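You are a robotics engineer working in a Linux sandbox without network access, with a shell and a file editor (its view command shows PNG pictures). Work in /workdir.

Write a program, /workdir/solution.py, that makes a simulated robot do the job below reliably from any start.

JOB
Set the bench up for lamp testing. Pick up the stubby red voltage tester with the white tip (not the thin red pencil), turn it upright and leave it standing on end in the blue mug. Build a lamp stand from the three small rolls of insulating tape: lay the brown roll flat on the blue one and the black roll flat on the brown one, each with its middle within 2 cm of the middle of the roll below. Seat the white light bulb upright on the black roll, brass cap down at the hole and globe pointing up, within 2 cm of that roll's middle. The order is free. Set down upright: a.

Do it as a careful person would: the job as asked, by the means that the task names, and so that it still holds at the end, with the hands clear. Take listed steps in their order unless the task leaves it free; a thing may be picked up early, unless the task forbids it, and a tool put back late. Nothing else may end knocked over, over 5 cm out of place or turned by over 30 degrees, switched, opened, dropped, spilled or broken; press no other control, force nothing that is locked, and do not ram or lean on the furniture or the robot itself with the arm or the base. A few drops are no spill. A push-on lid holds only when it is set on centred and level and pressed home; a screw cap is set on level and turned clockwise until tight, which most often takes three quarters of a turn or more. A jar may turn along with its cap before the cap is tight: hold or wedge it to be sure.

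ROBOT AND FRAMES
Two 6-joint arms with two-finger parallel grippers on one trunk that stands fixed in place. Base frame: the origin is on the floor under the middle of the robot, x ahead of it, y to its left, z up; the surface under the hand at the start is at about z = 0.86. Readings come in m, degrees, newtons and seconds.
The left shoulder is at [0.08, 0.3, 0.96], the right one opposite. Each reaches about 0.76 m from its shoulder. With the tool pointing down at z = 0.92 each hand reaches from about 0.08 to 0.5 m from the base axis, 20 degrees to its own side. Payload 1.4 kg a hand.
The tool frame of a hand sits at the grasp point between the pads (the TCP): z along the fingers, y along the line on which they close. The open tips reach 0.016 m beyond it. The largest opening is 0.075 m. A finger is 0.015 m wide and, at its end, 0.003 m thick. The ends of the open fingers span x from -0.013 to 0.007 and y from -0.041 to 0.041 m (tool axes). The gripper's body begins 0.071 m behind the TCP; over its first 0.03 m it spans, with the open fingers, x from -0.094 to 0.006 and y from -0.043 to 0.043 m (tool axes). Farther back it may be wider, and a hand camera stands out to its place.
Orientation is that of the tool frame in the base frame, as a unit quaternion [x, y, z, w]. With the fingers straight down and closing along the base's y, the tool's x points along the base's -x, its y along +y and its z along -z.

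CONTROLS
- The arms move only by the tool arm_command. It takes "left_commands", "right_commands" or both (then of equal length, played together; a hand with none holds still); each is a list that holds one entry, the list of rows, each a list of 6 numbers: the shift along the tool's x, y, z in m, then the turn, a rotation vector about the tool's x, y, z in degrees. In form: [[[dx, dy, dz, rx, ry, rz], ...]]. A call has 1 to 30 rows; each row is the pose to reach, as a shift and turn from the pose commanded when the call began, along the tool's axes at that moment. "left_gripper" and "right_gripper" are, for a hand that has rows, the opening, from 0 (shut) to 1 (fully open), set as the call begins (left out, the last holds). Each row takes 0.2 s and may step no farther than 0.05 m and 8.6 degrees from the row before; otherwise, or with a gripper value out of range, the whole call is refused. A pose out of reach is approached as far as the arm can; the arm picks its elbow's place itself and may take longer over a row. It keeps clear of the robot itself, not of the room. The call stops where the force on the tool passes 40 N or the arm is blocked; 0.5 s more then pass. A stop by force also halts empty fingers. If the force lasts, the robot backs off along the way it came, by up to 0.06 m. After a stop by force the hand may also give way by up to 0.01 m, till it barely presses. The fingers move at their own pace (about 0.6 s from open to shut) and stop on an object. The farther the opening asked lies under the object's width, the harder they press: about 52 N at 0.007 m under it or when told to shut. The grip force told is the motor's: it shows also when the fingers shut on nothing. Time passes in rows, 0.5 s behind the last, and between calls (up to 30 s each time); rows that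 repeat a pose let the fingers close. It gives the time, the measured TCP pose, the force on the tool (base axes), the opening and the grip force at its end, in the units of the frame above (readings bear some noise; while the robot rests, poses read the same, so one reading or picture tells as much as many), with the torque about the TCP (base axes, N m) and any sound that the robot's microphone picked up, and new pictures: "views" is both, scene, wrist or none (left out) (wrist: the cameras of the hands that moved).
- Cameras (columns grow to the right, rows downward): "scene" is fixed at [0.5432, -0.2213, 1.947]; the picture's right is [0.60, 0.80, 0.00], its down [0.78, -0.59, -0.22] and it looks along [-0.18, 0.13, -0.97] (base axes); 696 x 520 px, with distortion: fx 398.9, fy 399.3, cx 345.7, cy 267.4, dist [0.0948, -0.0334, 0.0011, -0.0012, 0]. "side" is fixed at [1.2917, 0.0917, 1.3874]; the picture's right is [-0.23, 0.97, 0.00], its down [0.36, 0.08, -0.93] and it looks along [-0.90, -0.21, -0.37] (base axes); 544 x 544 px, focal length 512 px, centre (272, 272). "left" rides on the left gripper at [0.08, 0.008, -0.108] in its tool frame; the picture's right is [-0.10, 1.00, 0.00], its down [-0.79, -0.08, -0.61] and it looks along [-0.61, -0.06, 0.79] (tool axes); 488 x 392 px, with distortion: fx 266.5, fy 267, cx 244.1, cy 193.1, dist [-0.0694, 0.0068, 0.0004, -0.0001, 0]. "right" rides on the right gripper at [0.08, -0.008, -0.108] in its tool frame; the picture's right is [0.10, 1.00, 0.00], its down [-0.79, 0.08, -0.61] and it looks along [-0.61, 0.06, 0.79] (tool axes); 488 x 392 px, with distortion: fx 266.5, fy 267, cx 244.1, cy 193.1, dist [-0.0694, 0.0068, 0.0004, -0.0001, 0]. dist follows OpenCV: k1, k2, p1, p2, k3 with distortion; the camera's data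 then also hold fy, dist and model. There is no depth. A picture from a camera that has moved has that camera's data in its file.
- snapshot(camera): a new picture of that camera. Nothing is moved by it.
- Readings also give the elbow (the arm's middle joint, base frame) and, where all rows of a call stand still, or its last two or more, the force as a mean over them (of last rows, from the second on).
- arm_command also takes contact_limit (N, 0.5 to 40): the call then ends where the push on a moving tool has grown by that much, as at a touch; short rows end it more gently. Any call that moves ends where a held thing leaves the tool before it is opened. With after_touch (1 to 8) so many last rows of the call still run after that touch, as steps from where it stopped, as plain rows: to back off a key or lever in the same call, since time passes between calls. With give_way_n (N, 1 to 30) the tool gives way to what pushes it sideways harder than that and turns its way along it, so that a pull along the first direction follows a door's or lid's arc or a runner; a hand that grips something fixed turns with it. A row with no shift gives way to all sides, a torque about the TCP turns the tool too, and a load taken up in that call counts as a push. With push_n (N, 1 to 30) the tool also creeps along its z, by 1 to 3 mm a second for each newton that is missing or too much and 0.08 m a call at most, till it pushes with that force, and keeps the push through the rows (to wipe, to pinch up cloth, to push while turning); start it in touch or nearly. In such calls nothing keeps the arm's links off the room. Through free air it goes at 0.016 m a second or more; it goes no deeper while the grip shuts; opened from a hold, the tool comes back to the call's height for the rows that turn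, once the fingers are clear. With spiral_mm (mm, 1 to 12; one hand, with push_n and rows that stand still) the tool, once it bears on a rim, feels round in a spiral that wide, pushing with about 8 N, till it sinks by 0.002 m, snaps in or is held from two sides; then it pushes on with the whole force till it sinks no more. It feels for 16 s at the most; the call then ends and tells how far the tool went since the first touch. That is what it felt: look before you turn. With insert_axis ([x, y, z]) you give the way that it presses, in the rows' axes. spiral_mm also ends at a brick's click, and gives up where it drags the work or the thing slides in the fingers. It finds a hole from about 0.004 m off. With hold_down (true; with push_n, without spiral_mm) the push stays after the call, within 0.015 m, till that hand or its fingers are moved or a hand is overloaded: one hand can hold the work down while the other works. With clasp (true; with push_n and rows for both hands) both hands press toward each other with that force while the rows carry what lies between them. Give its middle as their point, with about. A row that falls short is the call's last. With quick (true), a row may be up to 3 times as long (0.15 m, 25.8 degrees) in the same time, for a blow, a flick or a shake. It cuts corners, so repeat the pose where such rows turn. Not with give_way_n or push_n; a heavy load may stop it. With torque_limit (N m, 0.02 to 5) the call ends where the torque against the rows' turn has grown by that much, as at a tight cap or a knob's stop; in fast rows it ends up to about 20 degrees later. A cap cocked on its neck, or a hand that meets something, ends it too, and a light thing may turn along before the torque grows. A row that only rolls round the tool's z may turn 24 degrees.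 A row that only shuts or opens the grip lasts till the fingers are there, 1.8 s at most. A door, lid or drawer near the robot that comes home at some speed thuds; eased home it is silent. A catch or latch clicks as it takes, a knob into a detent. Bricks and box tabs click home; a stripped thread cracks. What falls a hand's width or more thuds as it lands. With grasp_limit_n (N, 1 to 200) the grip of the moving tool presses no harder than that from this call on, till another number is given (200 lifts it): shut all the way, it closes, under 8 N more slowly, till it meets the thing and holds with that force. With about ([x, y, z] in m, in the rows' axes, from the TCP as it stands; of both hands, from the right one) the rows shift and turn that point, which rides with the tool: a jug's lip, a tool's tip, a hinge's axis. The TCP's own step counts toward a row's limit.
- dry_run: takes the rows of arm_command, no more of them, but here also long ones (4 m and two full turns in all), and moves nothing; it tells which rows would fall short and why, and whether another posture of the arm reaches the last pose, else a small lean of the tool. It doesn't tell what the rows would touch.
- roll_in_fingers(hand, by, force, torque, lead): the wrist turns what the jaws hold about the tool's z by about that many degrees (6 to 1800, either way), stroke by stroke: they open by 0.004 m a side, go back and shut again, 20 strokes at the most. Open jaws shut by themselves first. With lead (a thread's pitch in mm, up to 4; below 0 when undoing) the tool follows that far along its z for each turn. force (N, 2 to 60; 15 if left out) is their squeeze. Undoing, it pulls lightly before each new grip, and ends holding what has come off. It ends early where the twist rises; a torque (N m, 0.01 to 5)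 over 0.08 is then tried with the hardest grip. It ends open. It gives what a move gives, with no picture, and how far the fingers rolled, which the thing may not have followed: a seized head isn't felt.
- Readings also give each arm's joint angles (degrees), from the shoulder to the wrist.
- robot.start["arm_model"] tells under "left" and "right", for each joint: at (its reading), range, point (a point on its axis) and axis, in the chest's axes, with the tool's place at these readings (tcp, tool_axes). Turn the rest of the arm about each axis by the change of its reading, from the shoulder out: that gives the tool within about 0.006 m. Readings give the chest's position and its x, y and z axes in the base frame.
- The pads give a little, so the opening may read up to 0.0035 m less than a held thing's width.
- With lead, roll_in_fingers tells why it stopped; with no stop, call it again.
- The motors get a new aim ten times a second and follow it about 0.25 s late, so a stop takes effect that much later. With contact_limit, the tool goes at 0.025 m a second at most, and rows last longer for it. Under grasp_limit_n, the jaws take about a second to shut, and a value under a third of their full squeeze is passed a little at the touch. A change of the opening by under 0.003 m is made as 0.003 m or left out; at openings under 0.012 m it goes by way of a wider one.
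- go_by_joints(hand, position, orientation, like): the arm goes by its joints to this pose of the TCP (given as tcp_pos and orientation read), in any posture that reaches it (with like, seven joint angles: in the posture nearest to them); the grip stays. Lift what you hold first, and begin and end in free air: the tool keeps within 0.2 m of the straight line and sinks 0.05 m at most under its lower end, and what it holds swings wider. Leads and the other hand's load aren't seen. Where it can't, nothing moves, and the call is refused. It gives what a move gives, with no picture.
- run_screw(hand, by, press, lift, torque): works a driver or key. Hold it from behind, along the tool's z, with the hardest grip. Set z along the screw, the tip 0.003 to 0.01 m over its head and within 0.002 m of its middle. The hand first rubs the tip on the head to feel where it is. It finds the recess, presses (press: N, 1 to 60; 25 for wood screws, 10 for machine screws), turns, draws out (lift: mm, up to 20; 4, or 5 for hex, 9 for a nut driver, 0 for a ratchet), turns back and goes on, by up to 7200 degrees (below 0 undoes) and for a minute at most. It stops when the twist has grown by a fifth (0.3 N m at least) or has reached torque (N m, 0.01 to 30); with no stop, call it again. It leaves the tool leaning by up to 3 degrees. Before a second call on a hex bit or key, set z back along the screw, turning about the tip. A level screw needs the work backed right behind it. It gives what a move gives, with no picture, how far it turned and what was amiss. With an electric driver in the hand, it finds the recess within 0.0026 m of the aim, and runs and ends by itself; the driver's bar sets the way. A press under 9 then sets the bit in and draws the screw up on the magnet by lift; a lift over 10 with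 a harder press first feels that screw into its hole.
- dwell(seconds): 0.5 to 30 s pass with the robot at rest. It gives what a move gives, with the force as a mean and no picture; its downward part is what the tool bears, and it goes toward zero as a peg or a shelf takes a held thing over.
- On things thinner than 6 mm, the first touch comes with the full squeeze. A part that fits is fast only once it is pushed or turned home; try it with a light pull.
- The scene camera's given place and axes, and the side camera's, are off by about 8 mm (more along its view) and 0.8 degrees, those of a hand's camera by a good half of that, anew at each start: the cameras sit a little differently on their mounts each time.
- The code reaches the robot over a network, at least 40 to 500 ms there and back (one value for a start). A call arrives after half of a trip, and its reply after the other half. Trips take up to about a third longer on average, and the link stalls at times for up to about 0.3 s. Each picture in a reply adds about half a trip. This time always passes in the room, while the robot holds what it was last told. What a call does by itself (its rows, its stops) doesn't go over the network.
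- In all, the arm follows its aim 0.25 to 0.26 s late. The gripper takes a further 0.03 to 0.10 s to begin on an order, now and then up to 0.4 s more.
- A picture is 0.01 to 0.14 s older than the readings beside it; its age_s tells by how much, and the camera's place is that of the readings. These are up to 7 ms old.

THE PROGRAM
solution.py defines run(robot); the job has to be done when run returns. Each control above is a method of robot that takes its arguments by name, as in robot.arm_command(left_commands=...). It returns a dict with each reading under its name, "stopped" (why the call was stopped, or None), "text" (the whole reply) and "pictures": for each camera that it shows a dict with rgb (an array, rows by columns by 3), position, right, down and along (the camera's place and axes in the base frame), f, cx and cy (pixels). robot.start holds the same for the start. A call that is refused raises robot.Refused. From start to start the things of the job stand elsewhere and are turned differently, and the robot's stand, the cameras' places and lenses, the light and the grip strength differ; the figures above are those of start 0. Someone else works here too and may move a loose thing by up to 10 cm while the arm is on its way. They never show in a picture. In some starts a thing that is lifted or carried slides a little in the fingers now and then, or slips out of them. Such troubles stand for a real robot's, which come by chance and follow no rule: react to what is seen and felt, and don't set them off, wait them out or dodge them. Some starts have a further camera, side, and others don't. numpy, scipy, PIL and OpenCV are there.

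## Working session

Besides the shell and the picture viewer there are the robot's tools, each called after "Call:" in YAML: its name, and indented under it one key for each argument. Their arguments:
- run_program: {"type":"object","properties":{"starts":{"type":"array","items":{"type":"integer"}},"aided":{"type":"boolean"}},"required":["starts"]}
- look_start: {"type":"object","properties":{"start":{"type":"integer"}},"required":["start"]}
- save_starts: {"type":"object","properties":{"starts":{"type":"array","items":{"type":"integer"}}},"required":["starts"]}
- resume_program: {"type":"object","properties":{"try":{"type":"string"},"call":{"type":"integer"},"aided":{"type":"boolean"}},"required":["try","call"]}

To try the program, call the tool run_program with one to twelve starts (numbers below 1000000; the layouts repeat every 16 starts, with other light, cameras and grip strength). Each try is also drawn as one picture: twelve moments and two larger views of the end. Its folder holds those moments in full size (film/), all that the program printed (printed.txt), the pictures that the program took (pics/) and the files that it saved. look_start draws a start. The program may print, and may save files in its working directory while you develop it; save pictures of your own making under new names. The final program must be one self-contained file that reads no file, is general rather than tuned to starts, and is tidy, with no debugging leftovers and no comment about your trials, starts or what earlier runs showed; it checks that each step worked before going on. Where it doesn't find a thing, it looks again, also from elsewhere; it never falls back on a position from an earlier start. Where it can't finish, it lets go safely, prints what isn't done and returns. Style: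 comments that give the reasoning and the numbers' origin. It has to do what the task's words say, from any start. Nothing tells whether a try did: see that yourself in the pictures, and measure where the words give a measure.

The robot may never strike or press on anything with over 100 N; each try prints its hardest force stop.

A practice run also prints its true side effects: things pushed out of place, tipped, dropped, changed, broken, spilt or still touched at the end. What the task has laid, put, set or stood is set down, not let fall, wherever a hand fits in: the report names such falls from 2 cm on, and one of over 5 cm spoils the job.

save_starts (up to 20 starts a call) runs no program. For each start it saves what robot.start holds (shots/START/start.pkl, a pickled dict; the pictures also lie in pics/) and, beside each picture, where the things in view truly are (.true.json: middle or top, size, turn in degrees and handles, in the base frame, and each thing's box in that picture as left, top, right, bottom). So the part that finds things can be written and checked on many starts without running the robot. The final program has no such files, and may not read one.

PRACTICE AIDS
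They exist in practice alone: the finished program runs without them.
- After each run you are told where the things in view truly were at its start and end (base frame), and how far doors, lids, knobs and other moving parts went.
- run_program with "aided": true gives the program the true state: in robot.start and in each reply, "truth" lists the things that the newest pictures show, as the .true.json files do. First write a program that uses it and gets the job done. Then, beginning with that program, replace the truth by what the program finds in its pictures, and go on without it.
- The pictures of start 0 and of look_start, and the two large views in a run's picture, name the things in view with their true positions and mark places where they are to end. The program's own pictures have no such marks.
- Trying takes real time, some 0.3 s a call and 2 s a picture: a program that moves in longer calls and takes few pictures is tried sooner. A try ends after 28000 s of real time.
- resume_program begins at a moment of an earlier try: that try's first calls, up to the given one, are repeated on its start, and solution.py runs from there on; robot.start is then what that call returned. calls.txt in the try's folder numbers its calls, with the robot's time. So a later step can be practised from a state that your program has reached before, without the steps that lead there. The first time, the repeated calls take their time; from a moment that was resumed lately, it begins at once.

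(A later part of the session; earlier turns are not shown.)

Call:
run_program:
  starts: [14,11,3,9,6,15]
  aided: true

```text
start 14: the program ran to its end; ended at 245 s after 136 calls; force stops 0; side effects: none; picture: runs/011_start14/film.png
truly, at the start (base frame, m): voltage pen middle [0.588, 0.224, 0.87], turned 90.0 degrees; mug middle [0.617, 0.086, 0.907], turned 168.0 degrees; roll of insulating tape middle [0.583, -0.228, 0.869], turned 62.0 degrees; roll of insulating tape middle [0.478, -0.158, 0.869], turned -81.0 degrees; roll of insulating tape middle [0.441, -0.058, 0.869], turned -79.0 degrees; lamp marked a middle [0.707, -0.154, 0.906], turned 170.0 degrees; voltage pen power switch middle [0.588, 0.189, 0.884], turned to -7.0 degrees (shut -7.0, open 7.0); right rail screw middle [0.791, 0.22, 0.903], slid to 0.0 (shut 0.0, open 0.016); carcass rail middle [0.8, 0.3, 0.878], turned -93.0 degrees; left rail screw middle [0.799, 0.38, 0.903], slid to 0.0 (shut 0.0, open 0.016); right rail bracket middle [0.804, 0.22, 0.903], turned to -0.0 degrees (shut 0.0, open 90.0); left rail bracket middle [0.812, 0.379, 0.903], turned to -0.0 degrees (shut 0.0, open 90.0); front leg plate middle [0.78, -0.52, 0.877], turned -90.0 degrees; left dowel middle [0.794, 0.09, 0.906], slid to 0.0 (shut 0.0, open 0.012)
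truly, at the end (base frame, m): voltage pen middle [0.618, 0.087, 0.941], turned 165.0 degrees; mug middle [0.617, 0.086, 0.907], turned 168.0 degrees; roll of insulating tape middle [0.476, -0.157, 0.888], turned 72.0 degrees; roll of insulating tape middle [0.478, -0.158, 0.869], turned -82.0 degrees; roll of insulating tape middle [0.476, -0.157, 0.907], turned -119.0 degrees; lamp marked a middle [0.474, -0.157, 0.963], turned 171.0 degrees
truly, parts that move: voltage pen power switch turns from -7 (shut) to 7 (open) degrees: -7 at the start, -7 to -7 on the way, -7 at the end; right rail screw slides from 0 (shut) to 16 (open) mm: 0 at the start, 0 to 0 on the way, 0 at the end; left rail screw slides from 0 (shut) to 16 (open) mm: 0 at the start, 0 to 0 on the way, 0 at the end; right rail bracket turns from 0 (shut) to 90 (open) degrees: -0 at the start, -0 to -0 on the way, -0 at the end; left rail bracket turns from 0 (shut) to 90 (open) degrees: -0 at the start, -0 to -0 on the way, -0 at the end; left dowel slides from 0 (shut) to 12 (open) mm: 0 at the start, 0 to 0 on the way, 0 at the end; right dowel slides from 0 (shut) to 12 (open) mm: 0 at the start, 0 to 0 on the way, 0 at the end
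While trying to lay the brown roll on the blue one: the brown roll slipped out of the fingers.
While trying to lay the black roll on the brown one: the black roll has moved.
The bench is set up for lamp testing.

start 11: the program ran to its end; ended at 230 s after 136 calls; force stops 0; side effects: none; picture: runs/011_start11/film.png
truly, at the start (base frame, m): voltage pen middle [0.547, 0.276, 0.87], turned -170.0 degrees; mug middle [0.589, 0.144, 0.907], turned 50.0 degrees; roll of insulating tape middle [0.484, -0.331, 0.869], turned 63.0 degrees; roll of insulating tape middle [0.546, -0.087, 0.869], turned 18.0 degrees; roll of insulating tape middle [0.42, -0.016, 0.869], turned -157.0 degrees; lamp marked a middle [0.699, -0.272, 0.906], turned 180.0 degrees; voltage pen power switch middle [0.582, 0.282, 0.884], turned to -7.0 degrees (shut -7.0, open 7.0); front leg plate middle [0.73, -0.52, 0.877], turned -90.0 degrees; left rail screw middle [0.749, 0.38, 0.903], slid to 0.0 (shut 0.0, open 0.016); drawer front middle [0.75, 0.66, 0.869], turned -86.0 degrees; left rail bracket middle [0.762, 0.379, 0.903], turned to -0.0 degrees (shut 0.0, open 90.0); right dowel middle [0.756, -0.05, 0.906], slid to 0.0 (shut 0.0, open 0.012); carcass rail middle [0.75, 0.3, 0.878], turned -93.0 degrees
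truly, at the end (base frame, m): voltage pen middle [0.583, 0.113, 0.941], turned -81.0 degrees; mug middle [0.589, 0.144, 0.907], turned 50.0 degrees; roll of insulating tape middle [0.549, -0.085, 0.888], turned 90.0 degrees; roll of insulating tape middle [0.546, -0.087, 0.869], turned 18.0 degrees; roll of insulating tape middle [0.552, -0.081, 0.907], turned -177.0 degrees; lamp marked a middle [0.553, -0.081, 0.963], turned -160.0 degrees
truly, parts that move: voltage pen power switch turns from -7 (shut) to 7 (open) degrees: -7 at the start, -7 to -7 on the way, -7 at the end; left rail screw slides from 0 (shut) to 16 (open) mm: 0 at the start, 0 to 0 on the way, 0 at the end; left rail bracket turns from 0 (shut) to 90 (open) degrees: -0 at the start, -0 to -0 on the way, -0 at the end; right dowel slides from 0 (shut) to 12 (open) mm: 0 at the start, 0 to 0 on the way, 0 at the end; right rail screw slides from 0 (shut) to 16 (open) mm: 0 at the start, 0 to 0 on the way, 0 at the end; right rail bracket turns from 0 (shut) to 90 (open) degrees: -0 at the start, -0 to -0 on the way, -0 at the end; left dowel slides from 0 (shut) to 12 (open) mm: 0 at the start, 0 to 0 on the way, 0 at the end
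The bench is set up for lamp testing.

start 3: the program ran to its end; ended at 358 s after 191 calls; force stops 0; side effects: none; picture: runs/011_start3/film.png
truly, at the start (base frame, m): voltage pen middle [0.548, 0.223, 0.87], turned -12.0 degrees; mug middle [0.713, -0.052, 0.907], turned -105.0 degrees; roll of insulating tape middle [0.567, -0.383, 0.869], turned -125.0 degrees; roll of insulating tape middle [0.59, -0.186, 0.869], turned -82.0 degrees; roll of insulating tape middle [0.487, -0.05, 0.869], turned -131.0 degrees; lamp marked a middle [0.706, -0.37, 0.906], turned -133.0 degrees; voltage pen power switch middle [0.513, 0.23, 0.884], turned to -7.0 degrees (shut -7.0, open 7.0)
truly, at the end (base frame, m): voltage pen middle [0.716, -0.034, 0.942], turned -152.0 degrees; mug middle [0.713, -0.052, 0.907], turned -104.0 degrees; roll of insulating tape middle [0.591, -0.183, 0.888], turned -102.0 degrees; roll of insulating tape middle [0.59, -0.186, 0.869], turned -82.0 degrees; roll of insulating tape middle [0.593, -0.183, 0.907], turned -151.0 degrees; lamp marked a middle [0.594, -0.179, 0.963], turned -113.0 degrees
truly, parts that move: voltage pen power switch turns from -7 (shut) to 7 (open) degrees: -7 at the start, -7 to -7 on the way, -7 at the end; right rail screw slides from 0 (shut) to 16 (open) mm: 0 at the start, 0 to 0 on the way, 0 at the end; right rail bracket turns from 0 (shut) to 90 (open) degrees: -0 at the start, -0 to -0 on the way, -0 at the end; left rail bracket turns from 0 (shut) to 90 (open) degrees: -0 at the start, -0 to -0 on the way, -0 at the end; left dowel slides from 0 (shut) to 12 (open) mm: 0 at the start, 0 to 0 on the way, 0 at the end; right dowel slides from 0 (shut) to 12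 (open) mm: 0 at the start, 0 to 0 on the way, 0 at the end; left rail screw slides from 0 (shut) to 16 (open) mm: 0 at the start, 0 to 0 on the way, 0 at the end; hot glue gun trigger slides from 0 (shut) to 8 (open) mm: -0 at the start, -0 to -0 on the way, -0 at the end
While trying to stand the voltage tester in the mug: the tester slipped out of the fingers.
The bench is set up for lamp testing.

start 9: the program ran to its end; ended at 319 s after 171 calls; force stops 0; side effects: none; picture: runs/011_start9/film.png
truly, at the start (base frame, m): voltage pen middle [0.503, 0.137, 0.87], turned -177.0 degrees; mug middle [0.65, 0.029, 0.907], turned 85.0 degrees; roll of insulating tape middle [0.409, -0.245, 0.869], turned -8.0 degrees; roll of insulating tape middle [0.475, -0.138, 0.869], turned -172.0 degrees; roll of insulating tape middle [0.426, 0.001, 0.869], turned 10.0 degrees; lamp marked a middle [0.53, -0.311, 0.906], turned 106.0 degrees; voltage pen power switch middle [0.538, 0.139, 0.884], turned to -7.0 degrees (shut -7.0, open 7.0); right rail screw middle [0.741, 0.27, 0.903], slid to 0.0 (shut 0.0, open 0.016); carcass rail middle [0.75, 0.35, 0.878], turned -93.0 degrees; right rail bracket middle [0.754, 0.27, 0.903], turned to -0.0 degrees (shut 0.0, open 90.0); left dowel middle [0.744, 0.14, 0.906], slid to 0.0 (shut 0.0, open 0.012); left rail bracket middle [0.762, 0.429, 0.903], turned to -0.0 degrees (shut 0.0, open 90.0); dowelled rail middle [0.75, 0.07, 0.878], turned -85.0 degrees
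truly, at the end (base frame, m): voltage pen middle [0.633, 0.022, 0.942], turned 149.0 degrees; mug middle [0.65, 0.029, 0.907], turned 85.0 degrees; roll of insulating tape middle [0.476, -0.138, 0.888], turned 11.0 degrees; roll of insulating tape middle [0.475, -0.138, 0.869], turned -172.0 degrees; roll of insulating tape middle [0.478, -0.138, 0.907], turned -1.0 degrees; lamp marked a middle [0.48, -0.137, 0.963], turned 126.0 degrees
truly, parts that move: voltage pen power switch turns from -7 (shut) to 7 (open) degrees: -7 at the start, -7 to -7 on the way, -7 at the end; right rail screw slides from 0 (shut) to 16 (open) mm: 0 at the start, 0 to 0 on the way, 0 at the end; right rail bracket turns from 0 (shut) to 90 (open) degrees: -0 at the start, -0 to -0 on the way, -0 at the end; left dowel slides from 0 (shut) to 12 (open) mm: 0 at the start, 0 to 0 on the way, 0 at the end; left rail bracket turns from 0 (shut) to 90 (open) degrees: -0 at the start, -0 to -0 on the way, -0 at the end; right dowel slides from 0 (shut) to 12 (open) mm: 0 at the start, 0 to 0 on the way, 0 at the end; left rail screw slides from 0 (shut) to 16 (open) mm: 0 at the start, 0 to 0 on the way, 0 at the end; hot glue gun trigger slides from 0 (shut) to 8 (open) mm: -0 at the start, -0 to -0 on the way, -0 at the end
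While trying to lay the brown roll on the blue one: the brown roll has moved.
The bench is set up for lamp testing.

start 6: the program ran to its end; ended at 310 s after 161 calls; force stops 0; side effects: none; picture: runs/011_start6/film.png
truly, at the start (base frame, m): voltage pen middle [0.55, 0.275, 0.87], turned -27.0 degrees; mug middle [0.667, 0.079, 0.907], turned -179.0 degrees; roll of insulating tape middle [0.593, -0.137, 0.869], turned 71.0 degrees; roll of insulating tape middle [0.446, -0.1, 0.869], turned -148.0 degrees; roll of insulating tape middle [0.528, 0.008, 0.869], turned 154.0 degrees; lamp marked a middle [0.728, -0.258, 0.906], turned 95.0 degrees; voltage pen power switch middle [0.519, 0.291, 0.884], turned to -7.0 degrees (shut -7.0, open 7.0); front leg plate middle [0.78, -0.52, 0.877], turned -90.0 degrees
truly, at the end (base frame, m): voltage pen middle [0.668, 0.088, 0.942], turned 154.0 degrees; mug middle [0.667, 0.079, 0.907], turned -179.0 degrees; roll of insulating tape middle [0.449, -0.101, 0.888], turned 71.0 degrees; roll of insulating tape middle [0.446, -0.1, 0.869], turned -148.0 degrees; roll of insulating tape middle [0.451, -0.1, 0.907], turned 143.0 degrees; lamp marked a middle [0.456, -0.097, 0.963], turned 125.0 degrees
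truly, parts that move: voltage pen power switch turns from -7 (shut) to 7 (open) degrees: -7 at the start, -7 to -7 on the way, -7 at the end; right rail screw slides from 0 (shut) to 16 (open) mm: 0 at the start, 0 to 0 on the way, 0 at the end; right rail bracket turns from 0 (shut) to 90 (open) degrees: -0 at the start, -0 to -0 on the way, -0 at the end; left dowel slides from 0 (shut) to 12 (open) mm: 0 at the start, 0 to 0 on the way, 0 at the end; left rail screw slides from 0 (shut) to 16 (open) mm: 0 at the start, 0 to 0 on the way, 0 at the end; left rail bracket turns from 0 (shut) to 90 (open) degrees: -0 at the start, -0 to -0 on the way, -0 at the end; right dowel slides from 0 (shut) to 12 (open) mm: 0 at the start, 0 to 0 on the way, 0 at the end; impact driver trigger slides from 0 (shut) to 8 (open) mm: -0 at the start, -0 to -0 on the way, -0 at the end
The bench is set up for lamp testing.

start 15: the program ran to its end; ended at 336 s after 152 calls; force stops 0; side effects: none; picture: runs/011_start15/film.png
truly, at the start (base frame, m): voltage pen middle [0.464, 0.185, 0.87], turned -20.0 degrees; mug middle [0.497, 0.068, 0.907], turned -169.0 degrees; roll of insulating tape middle [0.392, -0.196, 0.869], turned 74.0 degrees; roll of insulating tape middle [0.655, -0.153, 0.869], turned 76.0 degrees; roll of insulating tape middle [0.448, -0.031, 0.869], turned 5.0 degrees; lamp marked a middle [0.566, -0.21, 0.906], turned -93.0 degrees; voltage pen power switch middle [0.431, 0.197, 0.884], turned to -7.0 degrees (shut -7.0, open 7.0); carcass rail middle [0.75, 0.3, 0.878], turned -93.0 degrees; right rail screw middle [0.741, 0.22, 0.903], slid to 0.0 (shut 0.0, open 0.016); left rail screw middle [0.749, 0.38, 0.903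], slid to 0.0 (shut 0.0, open 0.016); right rail bracket middle [0.754, 0.22, 0.903], turned to -0.0 degrees (shut 0.0, open 90.0); left rail bracket middle [0.762, 0.379, 0.903], turned to -0.0 degrees (shut 0.0, open 90.0); front leg plate middle [0.73, -0.52, 0.877], turned -90.0 degrees; left dowel middle [0.744, 0.09, 0.906], slid to 0.0 (shut 0.0, open 0.012); right dowel middle [0.756, -0.05, 0.906], slid to 0.0 (shut 0.0, open 0.012)
truly, at the end (base frame, m): voltage pen middle [0.499, 0.077, 0.941], turned 158.0 degrees; mug middle [0.497, 0.068, 0.907], turned -169.0 degrees; roll of insulating tape middle [0.644, -0.162, 0.888], turned 76.0 degrees; roll of insulating tape middle [0.655, -0.153, 0.869], turned 76.0 degrees; roll of insulating tape middle [0.448, -0.031, 0.869], turned 5.0 degrees; lamp marked a middle [0.566, -0.21, 0.906], turned -93.0 degrees
truly, parts that move: voltage pen power switch turns from -7 (shut) to 7 (open) degrees: -7 at the start, -7 to -7 on the way, -7 at the end; right rail screw slides from 0 (shut) to 16 (open) mm: 0 at the start, 0 to 0 on the way, 0 at the end; left rail screw slides from 0 (shut) to 16 (open) mm: 0 at the start, 0 to 0 on the way, 0 at the end; right rail bracket turns from 0 (shut) to 90 (open) degrees: -0 at the start, -0 to -0 on the way, -0 at the end; left rail bracket turns from 0 (shut) to 90 (open) degrees: -0 at the start, -0 to -0 on the way, -0 at the end; left dowel slides from 0 (shut) to 12 (open) mm: 0 at the start, 0 to 0 on the way, 0 at the end; right dowel slides from 0 (shut) to 12 (open) mm: 0 at the start, 0 to 0 on the way, 0 at the end; hot glue gun trigger slides from 0 (shut) to 8 (open) mm: -0 at the start, -0 to -0 on the way, -0 at the end
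While trying to lay the brown roll on the blue one: the brown roll is not where it was set down.
While trying to lay the brown roll on the blue one: the brown roll is not where it was.
While trying to lay the brown roll on the blue one: the brown roll is not where it was.
While trying to lay the brown roll on the blue one: the brown roll is not where it was.
While trying to lay the brown roll on the blue one: the brown roll is not where it was.
While trying to lay the brown roll on the blue one: the brown roll is not where it was.
While trying to lay the brown roll on the blue one: the brown roll is not where it was.
While trying to lay the brown roll on the blue one: the brown roll is not where it was.
Not done: lay the brown roll on the blue one; lay the black roll on the brown one; seat the bulb on the black roll.
```

```bash
cd /workdir/runs/011_start15 && grep -v "^left\|^right" log.txt | cut -c1-200 | sed -n '/===== brown/,$p' | head -62
```

```text
[66 144] ===== brown roll 
[66 144] plan brown roll ('right', 'cost 2.9', array([39.9,  3.2, -3.8]), 'stop', None)
[67 150]   travel right [ 350.9 -261.9  995.4] [39.9  3.5 -4.2] spare 225 miss [ 0.4 -0.6 -3.8]
[68 150] survey 0.14 ['blu', 'bro', 'bla', 'mug', 'bul']  blu:0.96 bro:0.95 bla:0.91 gla:0.67 whi:0.74
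[69 151] look brown roll moved 0.9 at [ 405.6 -207.5  860. ] rel [ 58.9  54.4 148.4] shift [  9.1 -12.    9.1] twist [-0.  -3.  -0.5] scores  bro:0.95 bla:0.81
[69 151] plan brown roll ('right', 'cost 3.0', array([44.9,  3.2, -3.2]), 'stop', None)
[70 154]   travel right [ 372.2 -219.3  904.8] [44.9  3.5 -3.5] spare 294 miss [ 0.4 -0.4 -0.6]
[71 155]   settle calls 1 miss [ 0.5 -0.4 -0.5] rot [-0.2 -0.3 -0. ] lag [0. 0. 0.] F [0.8, -0.6, 2.1]
[72 156] look brown roll moved 0.3 at [ 405.6 -207.8  860. ] rel [ 6.3 -2.3 57.8] shift [  8.3 -10.7   9.6] twist [-0.1 -2.6 -0.6] scores  bro:0.86 bla:0.94 bul:0.44
[73 158]   settle calls 1 miss [ 1.3 -0.4  0.5] rot [-0.2 -0.3 -0.1] lag [0. 0. 0.] F [1.6, 2.3, 0.6]
[74 159] look brown roll moved 0.9 at [ 405.6 -208.7  860. ] rel [ 5.4 -2.7 56.6] shift [ 8.  -9.9  9.4] twist [-0.1 -2.6 -0.5] scores  bro:0.81 bla:0.91 bul:0.43
[75 160]   settle calls 1 miss [ 0.7 -0.2 -1.1] rot [-0.1 -0.   0.1] lag [0. 0. 0.] F [1.5, 2.6, -1.0]
[76 161] look brown roll moved 0.3 at [ 405.6 -208.5  860. ] rel [ 6.7  0.  58. ] shift [  7.9 -10.2   9.4] twist [-0.2 -2.5 -0.4] scores  bro:0.84 bla:0.90 bul:0.43
[78 164]   settle calls 2 miss [-0.6 -0.7  3.5] rot [ 0.  -0.6 -0.1] lag [3.9 1.4 0. ] F [-3.5, -0.5, -0.6]
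[79 165] look brown roll moved 0.4 at [ 405.4 -208.1  860. ] rel [ 4.9  1.1 33.2] shift [  8.4 -11.3   8.7] twist [-0.1 -1.9 -0.4] scores  bro:0.94 bla:0.91 bul:0.40
[80 167]   settle calls 1 miss [-0.5 -0.3  1.7] rot [ 0.1 -0.7 -0.3] lag [3.9 1.4 0. ] F [-2.8, -2.4, -0.3]
[81 168] look brown roll moved 0.5 at [ 406.  -208.2  860. ] rel [ 6.7 -0.3 16.9] shift [  7.1 -12.    9.2] twist [ 0.  -1.9 -0.4] scores  bro:0.91 bla:0.81 bul:0.24
[82 170]       TRUTH roll of [0.392, -0.195, 0.87] yaw 74.0 tilt 0 [0.86, 0.879]
[82 170]   grip 0.0 -> 66.5 N 23.3 F [-2.3, -1.4, 0.8]
[83 171]       TRUTH roll of [0.393, -0.195, 0.897] yaw 74.0 tilt 0 [0.887, 0.907]
[84 172] hold brown roll True pad in thing [ 1.9  0.5 13. ] lean 43.7 side 0.3 w 66.5
[85 172] survey 0.14 ['blu', 'bla', 'mug', 'bul']  blu:0.96 bla:0.91 gla:0.67 whi:0.74
[86 178]       TRUTH roll of [0.65, -0.148, 0.934] yaw 64.0 tilt 2 [0.923, 0.945]
[86 178]   travel right [ 663.2 -166.6  944.9] [43.6 -1.5  2. ] spare 15 miss [ 2.7 -1.4  1.1]
[87 179] hold brown roll True pad in thing [ 2.   0.6 13. ] lean 43.9 side 0.5 w 66.5
[87 179] look blue roll moved 0.4 at [ 666.9 -166.2  860. ] rel [50.5 -6.2 63.9] shift [ 5.  -8.6  7. ] twist [ 0.1 -2.8 -0.5] scores  blu:0.90 bla:0.00 mug:0.00 bul:0.10
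[88 181]       TRUTH roll of [0.655, -0.152, 0.913] yaw 64.0 tilt 1 [0.902, 0.923]
[88 181]   travel right [ 663.5 -166.9  914.9] [43.9 -1.3  2.1] spare 20 miss [ 1.  -0.9 -4.5]
[89 182]   settle calls 1 miss [ 1.  -0.8 -4.4] rot [-0.2  0.3  0.1] lag [0. 0. 0.] F [-2.0, 0.1, 1.0]
[90 183] hold brown roll True pad in thing [-10.4  -6.6  19.1] lean 47.3 side -1.6 w 66.5
[90 183] look blue roll moved 0.1 at [ 667. -166.  860.] rel [38.6 -1.  46.4] shift [ 4.9 -8.9  8. ] twist [ 0.1 -2.8 -0.4] scores  blu:0.76 bla:0.00 mug:0.00 bul:0.00
[91 185]       TRUTH roll of [0.643, -0.159, 0.901] yaw 74.0 tilt 2 [0.89, 0.913]
[92 186]       TRUTH roll of [0.642, -0.161, 0.9] yaw 74.0 tilt 2 [0.889, 0.911]
[92 186]   settle calls 2 miss [1.7 0.6 3.1] rot [-0.1 -0.6  0.1] lag [ 0.6 -1.5  0. ] F [-0.1, -0.1, -0.7]
[93 188]       TRUTH roll of [0.643, -0.162, 0.893] yaw 75.0 tilt 3 [0.881, 0.904]
[93 188]   release brown roll foot [ 665.6 -167.2  877.8] F [0.8, 0.5, 1.6]
[94 189]       TRUTH roll of [0.644, -0.162, 0.888] yaw 76.0 tilt 0 [0.879, 0.898]
[94 189]   grip 0.075 -> 75.0 N 0.2 F [-3.8, -0.3, 1.2]
[96 193]   travel right [ 623.6 -185.6  961.1] [47.1  5.3 -6.9] spare 57 miss [-0.   0.9  3.6]
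[97 194] TROUBLE the brown roll is not where it was set down
[98 195]   grip 0.075 -> 75.0 N 0.0 F [-0.5, 0.5, 1.4]
[101 206]   travel right [ 186.8 -572.  1020. ] [15. -0.  0.] spare 121 miss [-0.   1.1 -1.7]
[102 208]   travel left [ 186.8  571.8 1020. ] [15.  0. -0.] spare 112 miss [ 0.9 -1.4 -1.4]
[103 208] update brown roll [-10.7  -6.7   0.7]
[103 208] survey None ['bro', 'bla', 'mug', 'bul', 'tes']  blu:0.24 WIDE-blu:0.24 bro:0.51 WIDE-bro:0.58 bla:0.90 gla:0.67 whi:0.74 blu[ 667. -166.  860.] bro[ 655. -174.  879.] bla[462.5 -43.4 860. ]
[103 208] ===== brown roll 
[103 208] plan brown roll ('right', 'cost 5.7', array([ 43.5,  12.8, -13.1]), 'stop', None)
[105 216]   travel right [ 600.7 -234.8 1013.8] [ 43.4  13.4 -13.8] spare 42 miss [ 1.5 -0.3 -0.2]
[106 216] survey 0.14 ['bla', 'mug']  bro:0.52 WIDE-bro:0.58 bla:0.92 gla:0.66 whi:0.00 WIDE-bul:0.00
[107 218] look brown roll moved None at [ 655. -174.  879.] rel [ 39.9  29.2 150.1] shift [ 4.9 -8.9  8. ] twist [ 0.1 -2.8 -0.4] scores  bro:0.00 WIDE-bro:0.00
[107 218] TROUBLE the brown roll is not where it was
[109 226]   travel right [ 186.8 -572.  1020. ] [15. -0.  0.] spare 121 miss [-1.2  0.9 -1.8]
[110 226] survey None ['bro', 'bla', 'mug', 'bul', 'tes']  blu:0.24 WIDE-blu:0.24 bro:0.52 WIDE-bro:0.59 bla:0.90 gla:0.68 whi:0.74 blu[ 667. -166.  860.] bro[ 655. -174.  879.] bla[462.5 -43.4 860. ]
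[110 226] ===== brown roll 
[110 226] plan brown roll ('right', 'cost 5.7', array([ 43.5,  12.8, -13.1]), 'stop', None)
[112 235]   travel right [ 600.7 -234.8 1013.8] [ 43.4  13.4 -13.8] spare 42 miss [ 0.   0.3 -1.8]
[113 235] survey 0.14 ['bla', 'mug']  bro:0.52 WIDE-bro:0.59 bla:0.92 gla:0.65 whi:0.00 WIDE-bul:0.00
[114 236] look brown roll moved None at [ 655. -174.  879.] rel [ 43.4  31.  149.9] shift [ 4.9 -8.9  8. ] twist [ 0.1 -2.8 -0.4] scores  bro:0.00 WIDE-bro:0.00
[114 236] TROUBLE the brown roll is not where it was
[116 244]   travel right [ 186.8 -572.  1020. ] [15. -0.  0.] spare 121 miss [-0.7  0.5 -1.6]
[117 244] survey None ['bro', 'bla', 'mug', 'bul', 'tes']  blu:0.25 WIDE-blu:0.25 bro:0.52 WIDE-bro:0.58 bla:0.90 gla:0.68 whi:0.74 blu[ 667. -166.  860.] bro[ 655. -174.  879.] bla[462.5 -43.4 860. ]
[117 244] ===== brown roll 
```

```bash
cd /workdir/runs/011_start15 && python -c "
import cv2,numpy as np
a=cv2.imread('dbg0.jpg');b=cv2.imread('dbg1.jpg')
cv2.imwrite('/workdir/v/b.jpg',np.vstack([a[294*3:],b[:294*1]]))"
```

```text
(no output)
```

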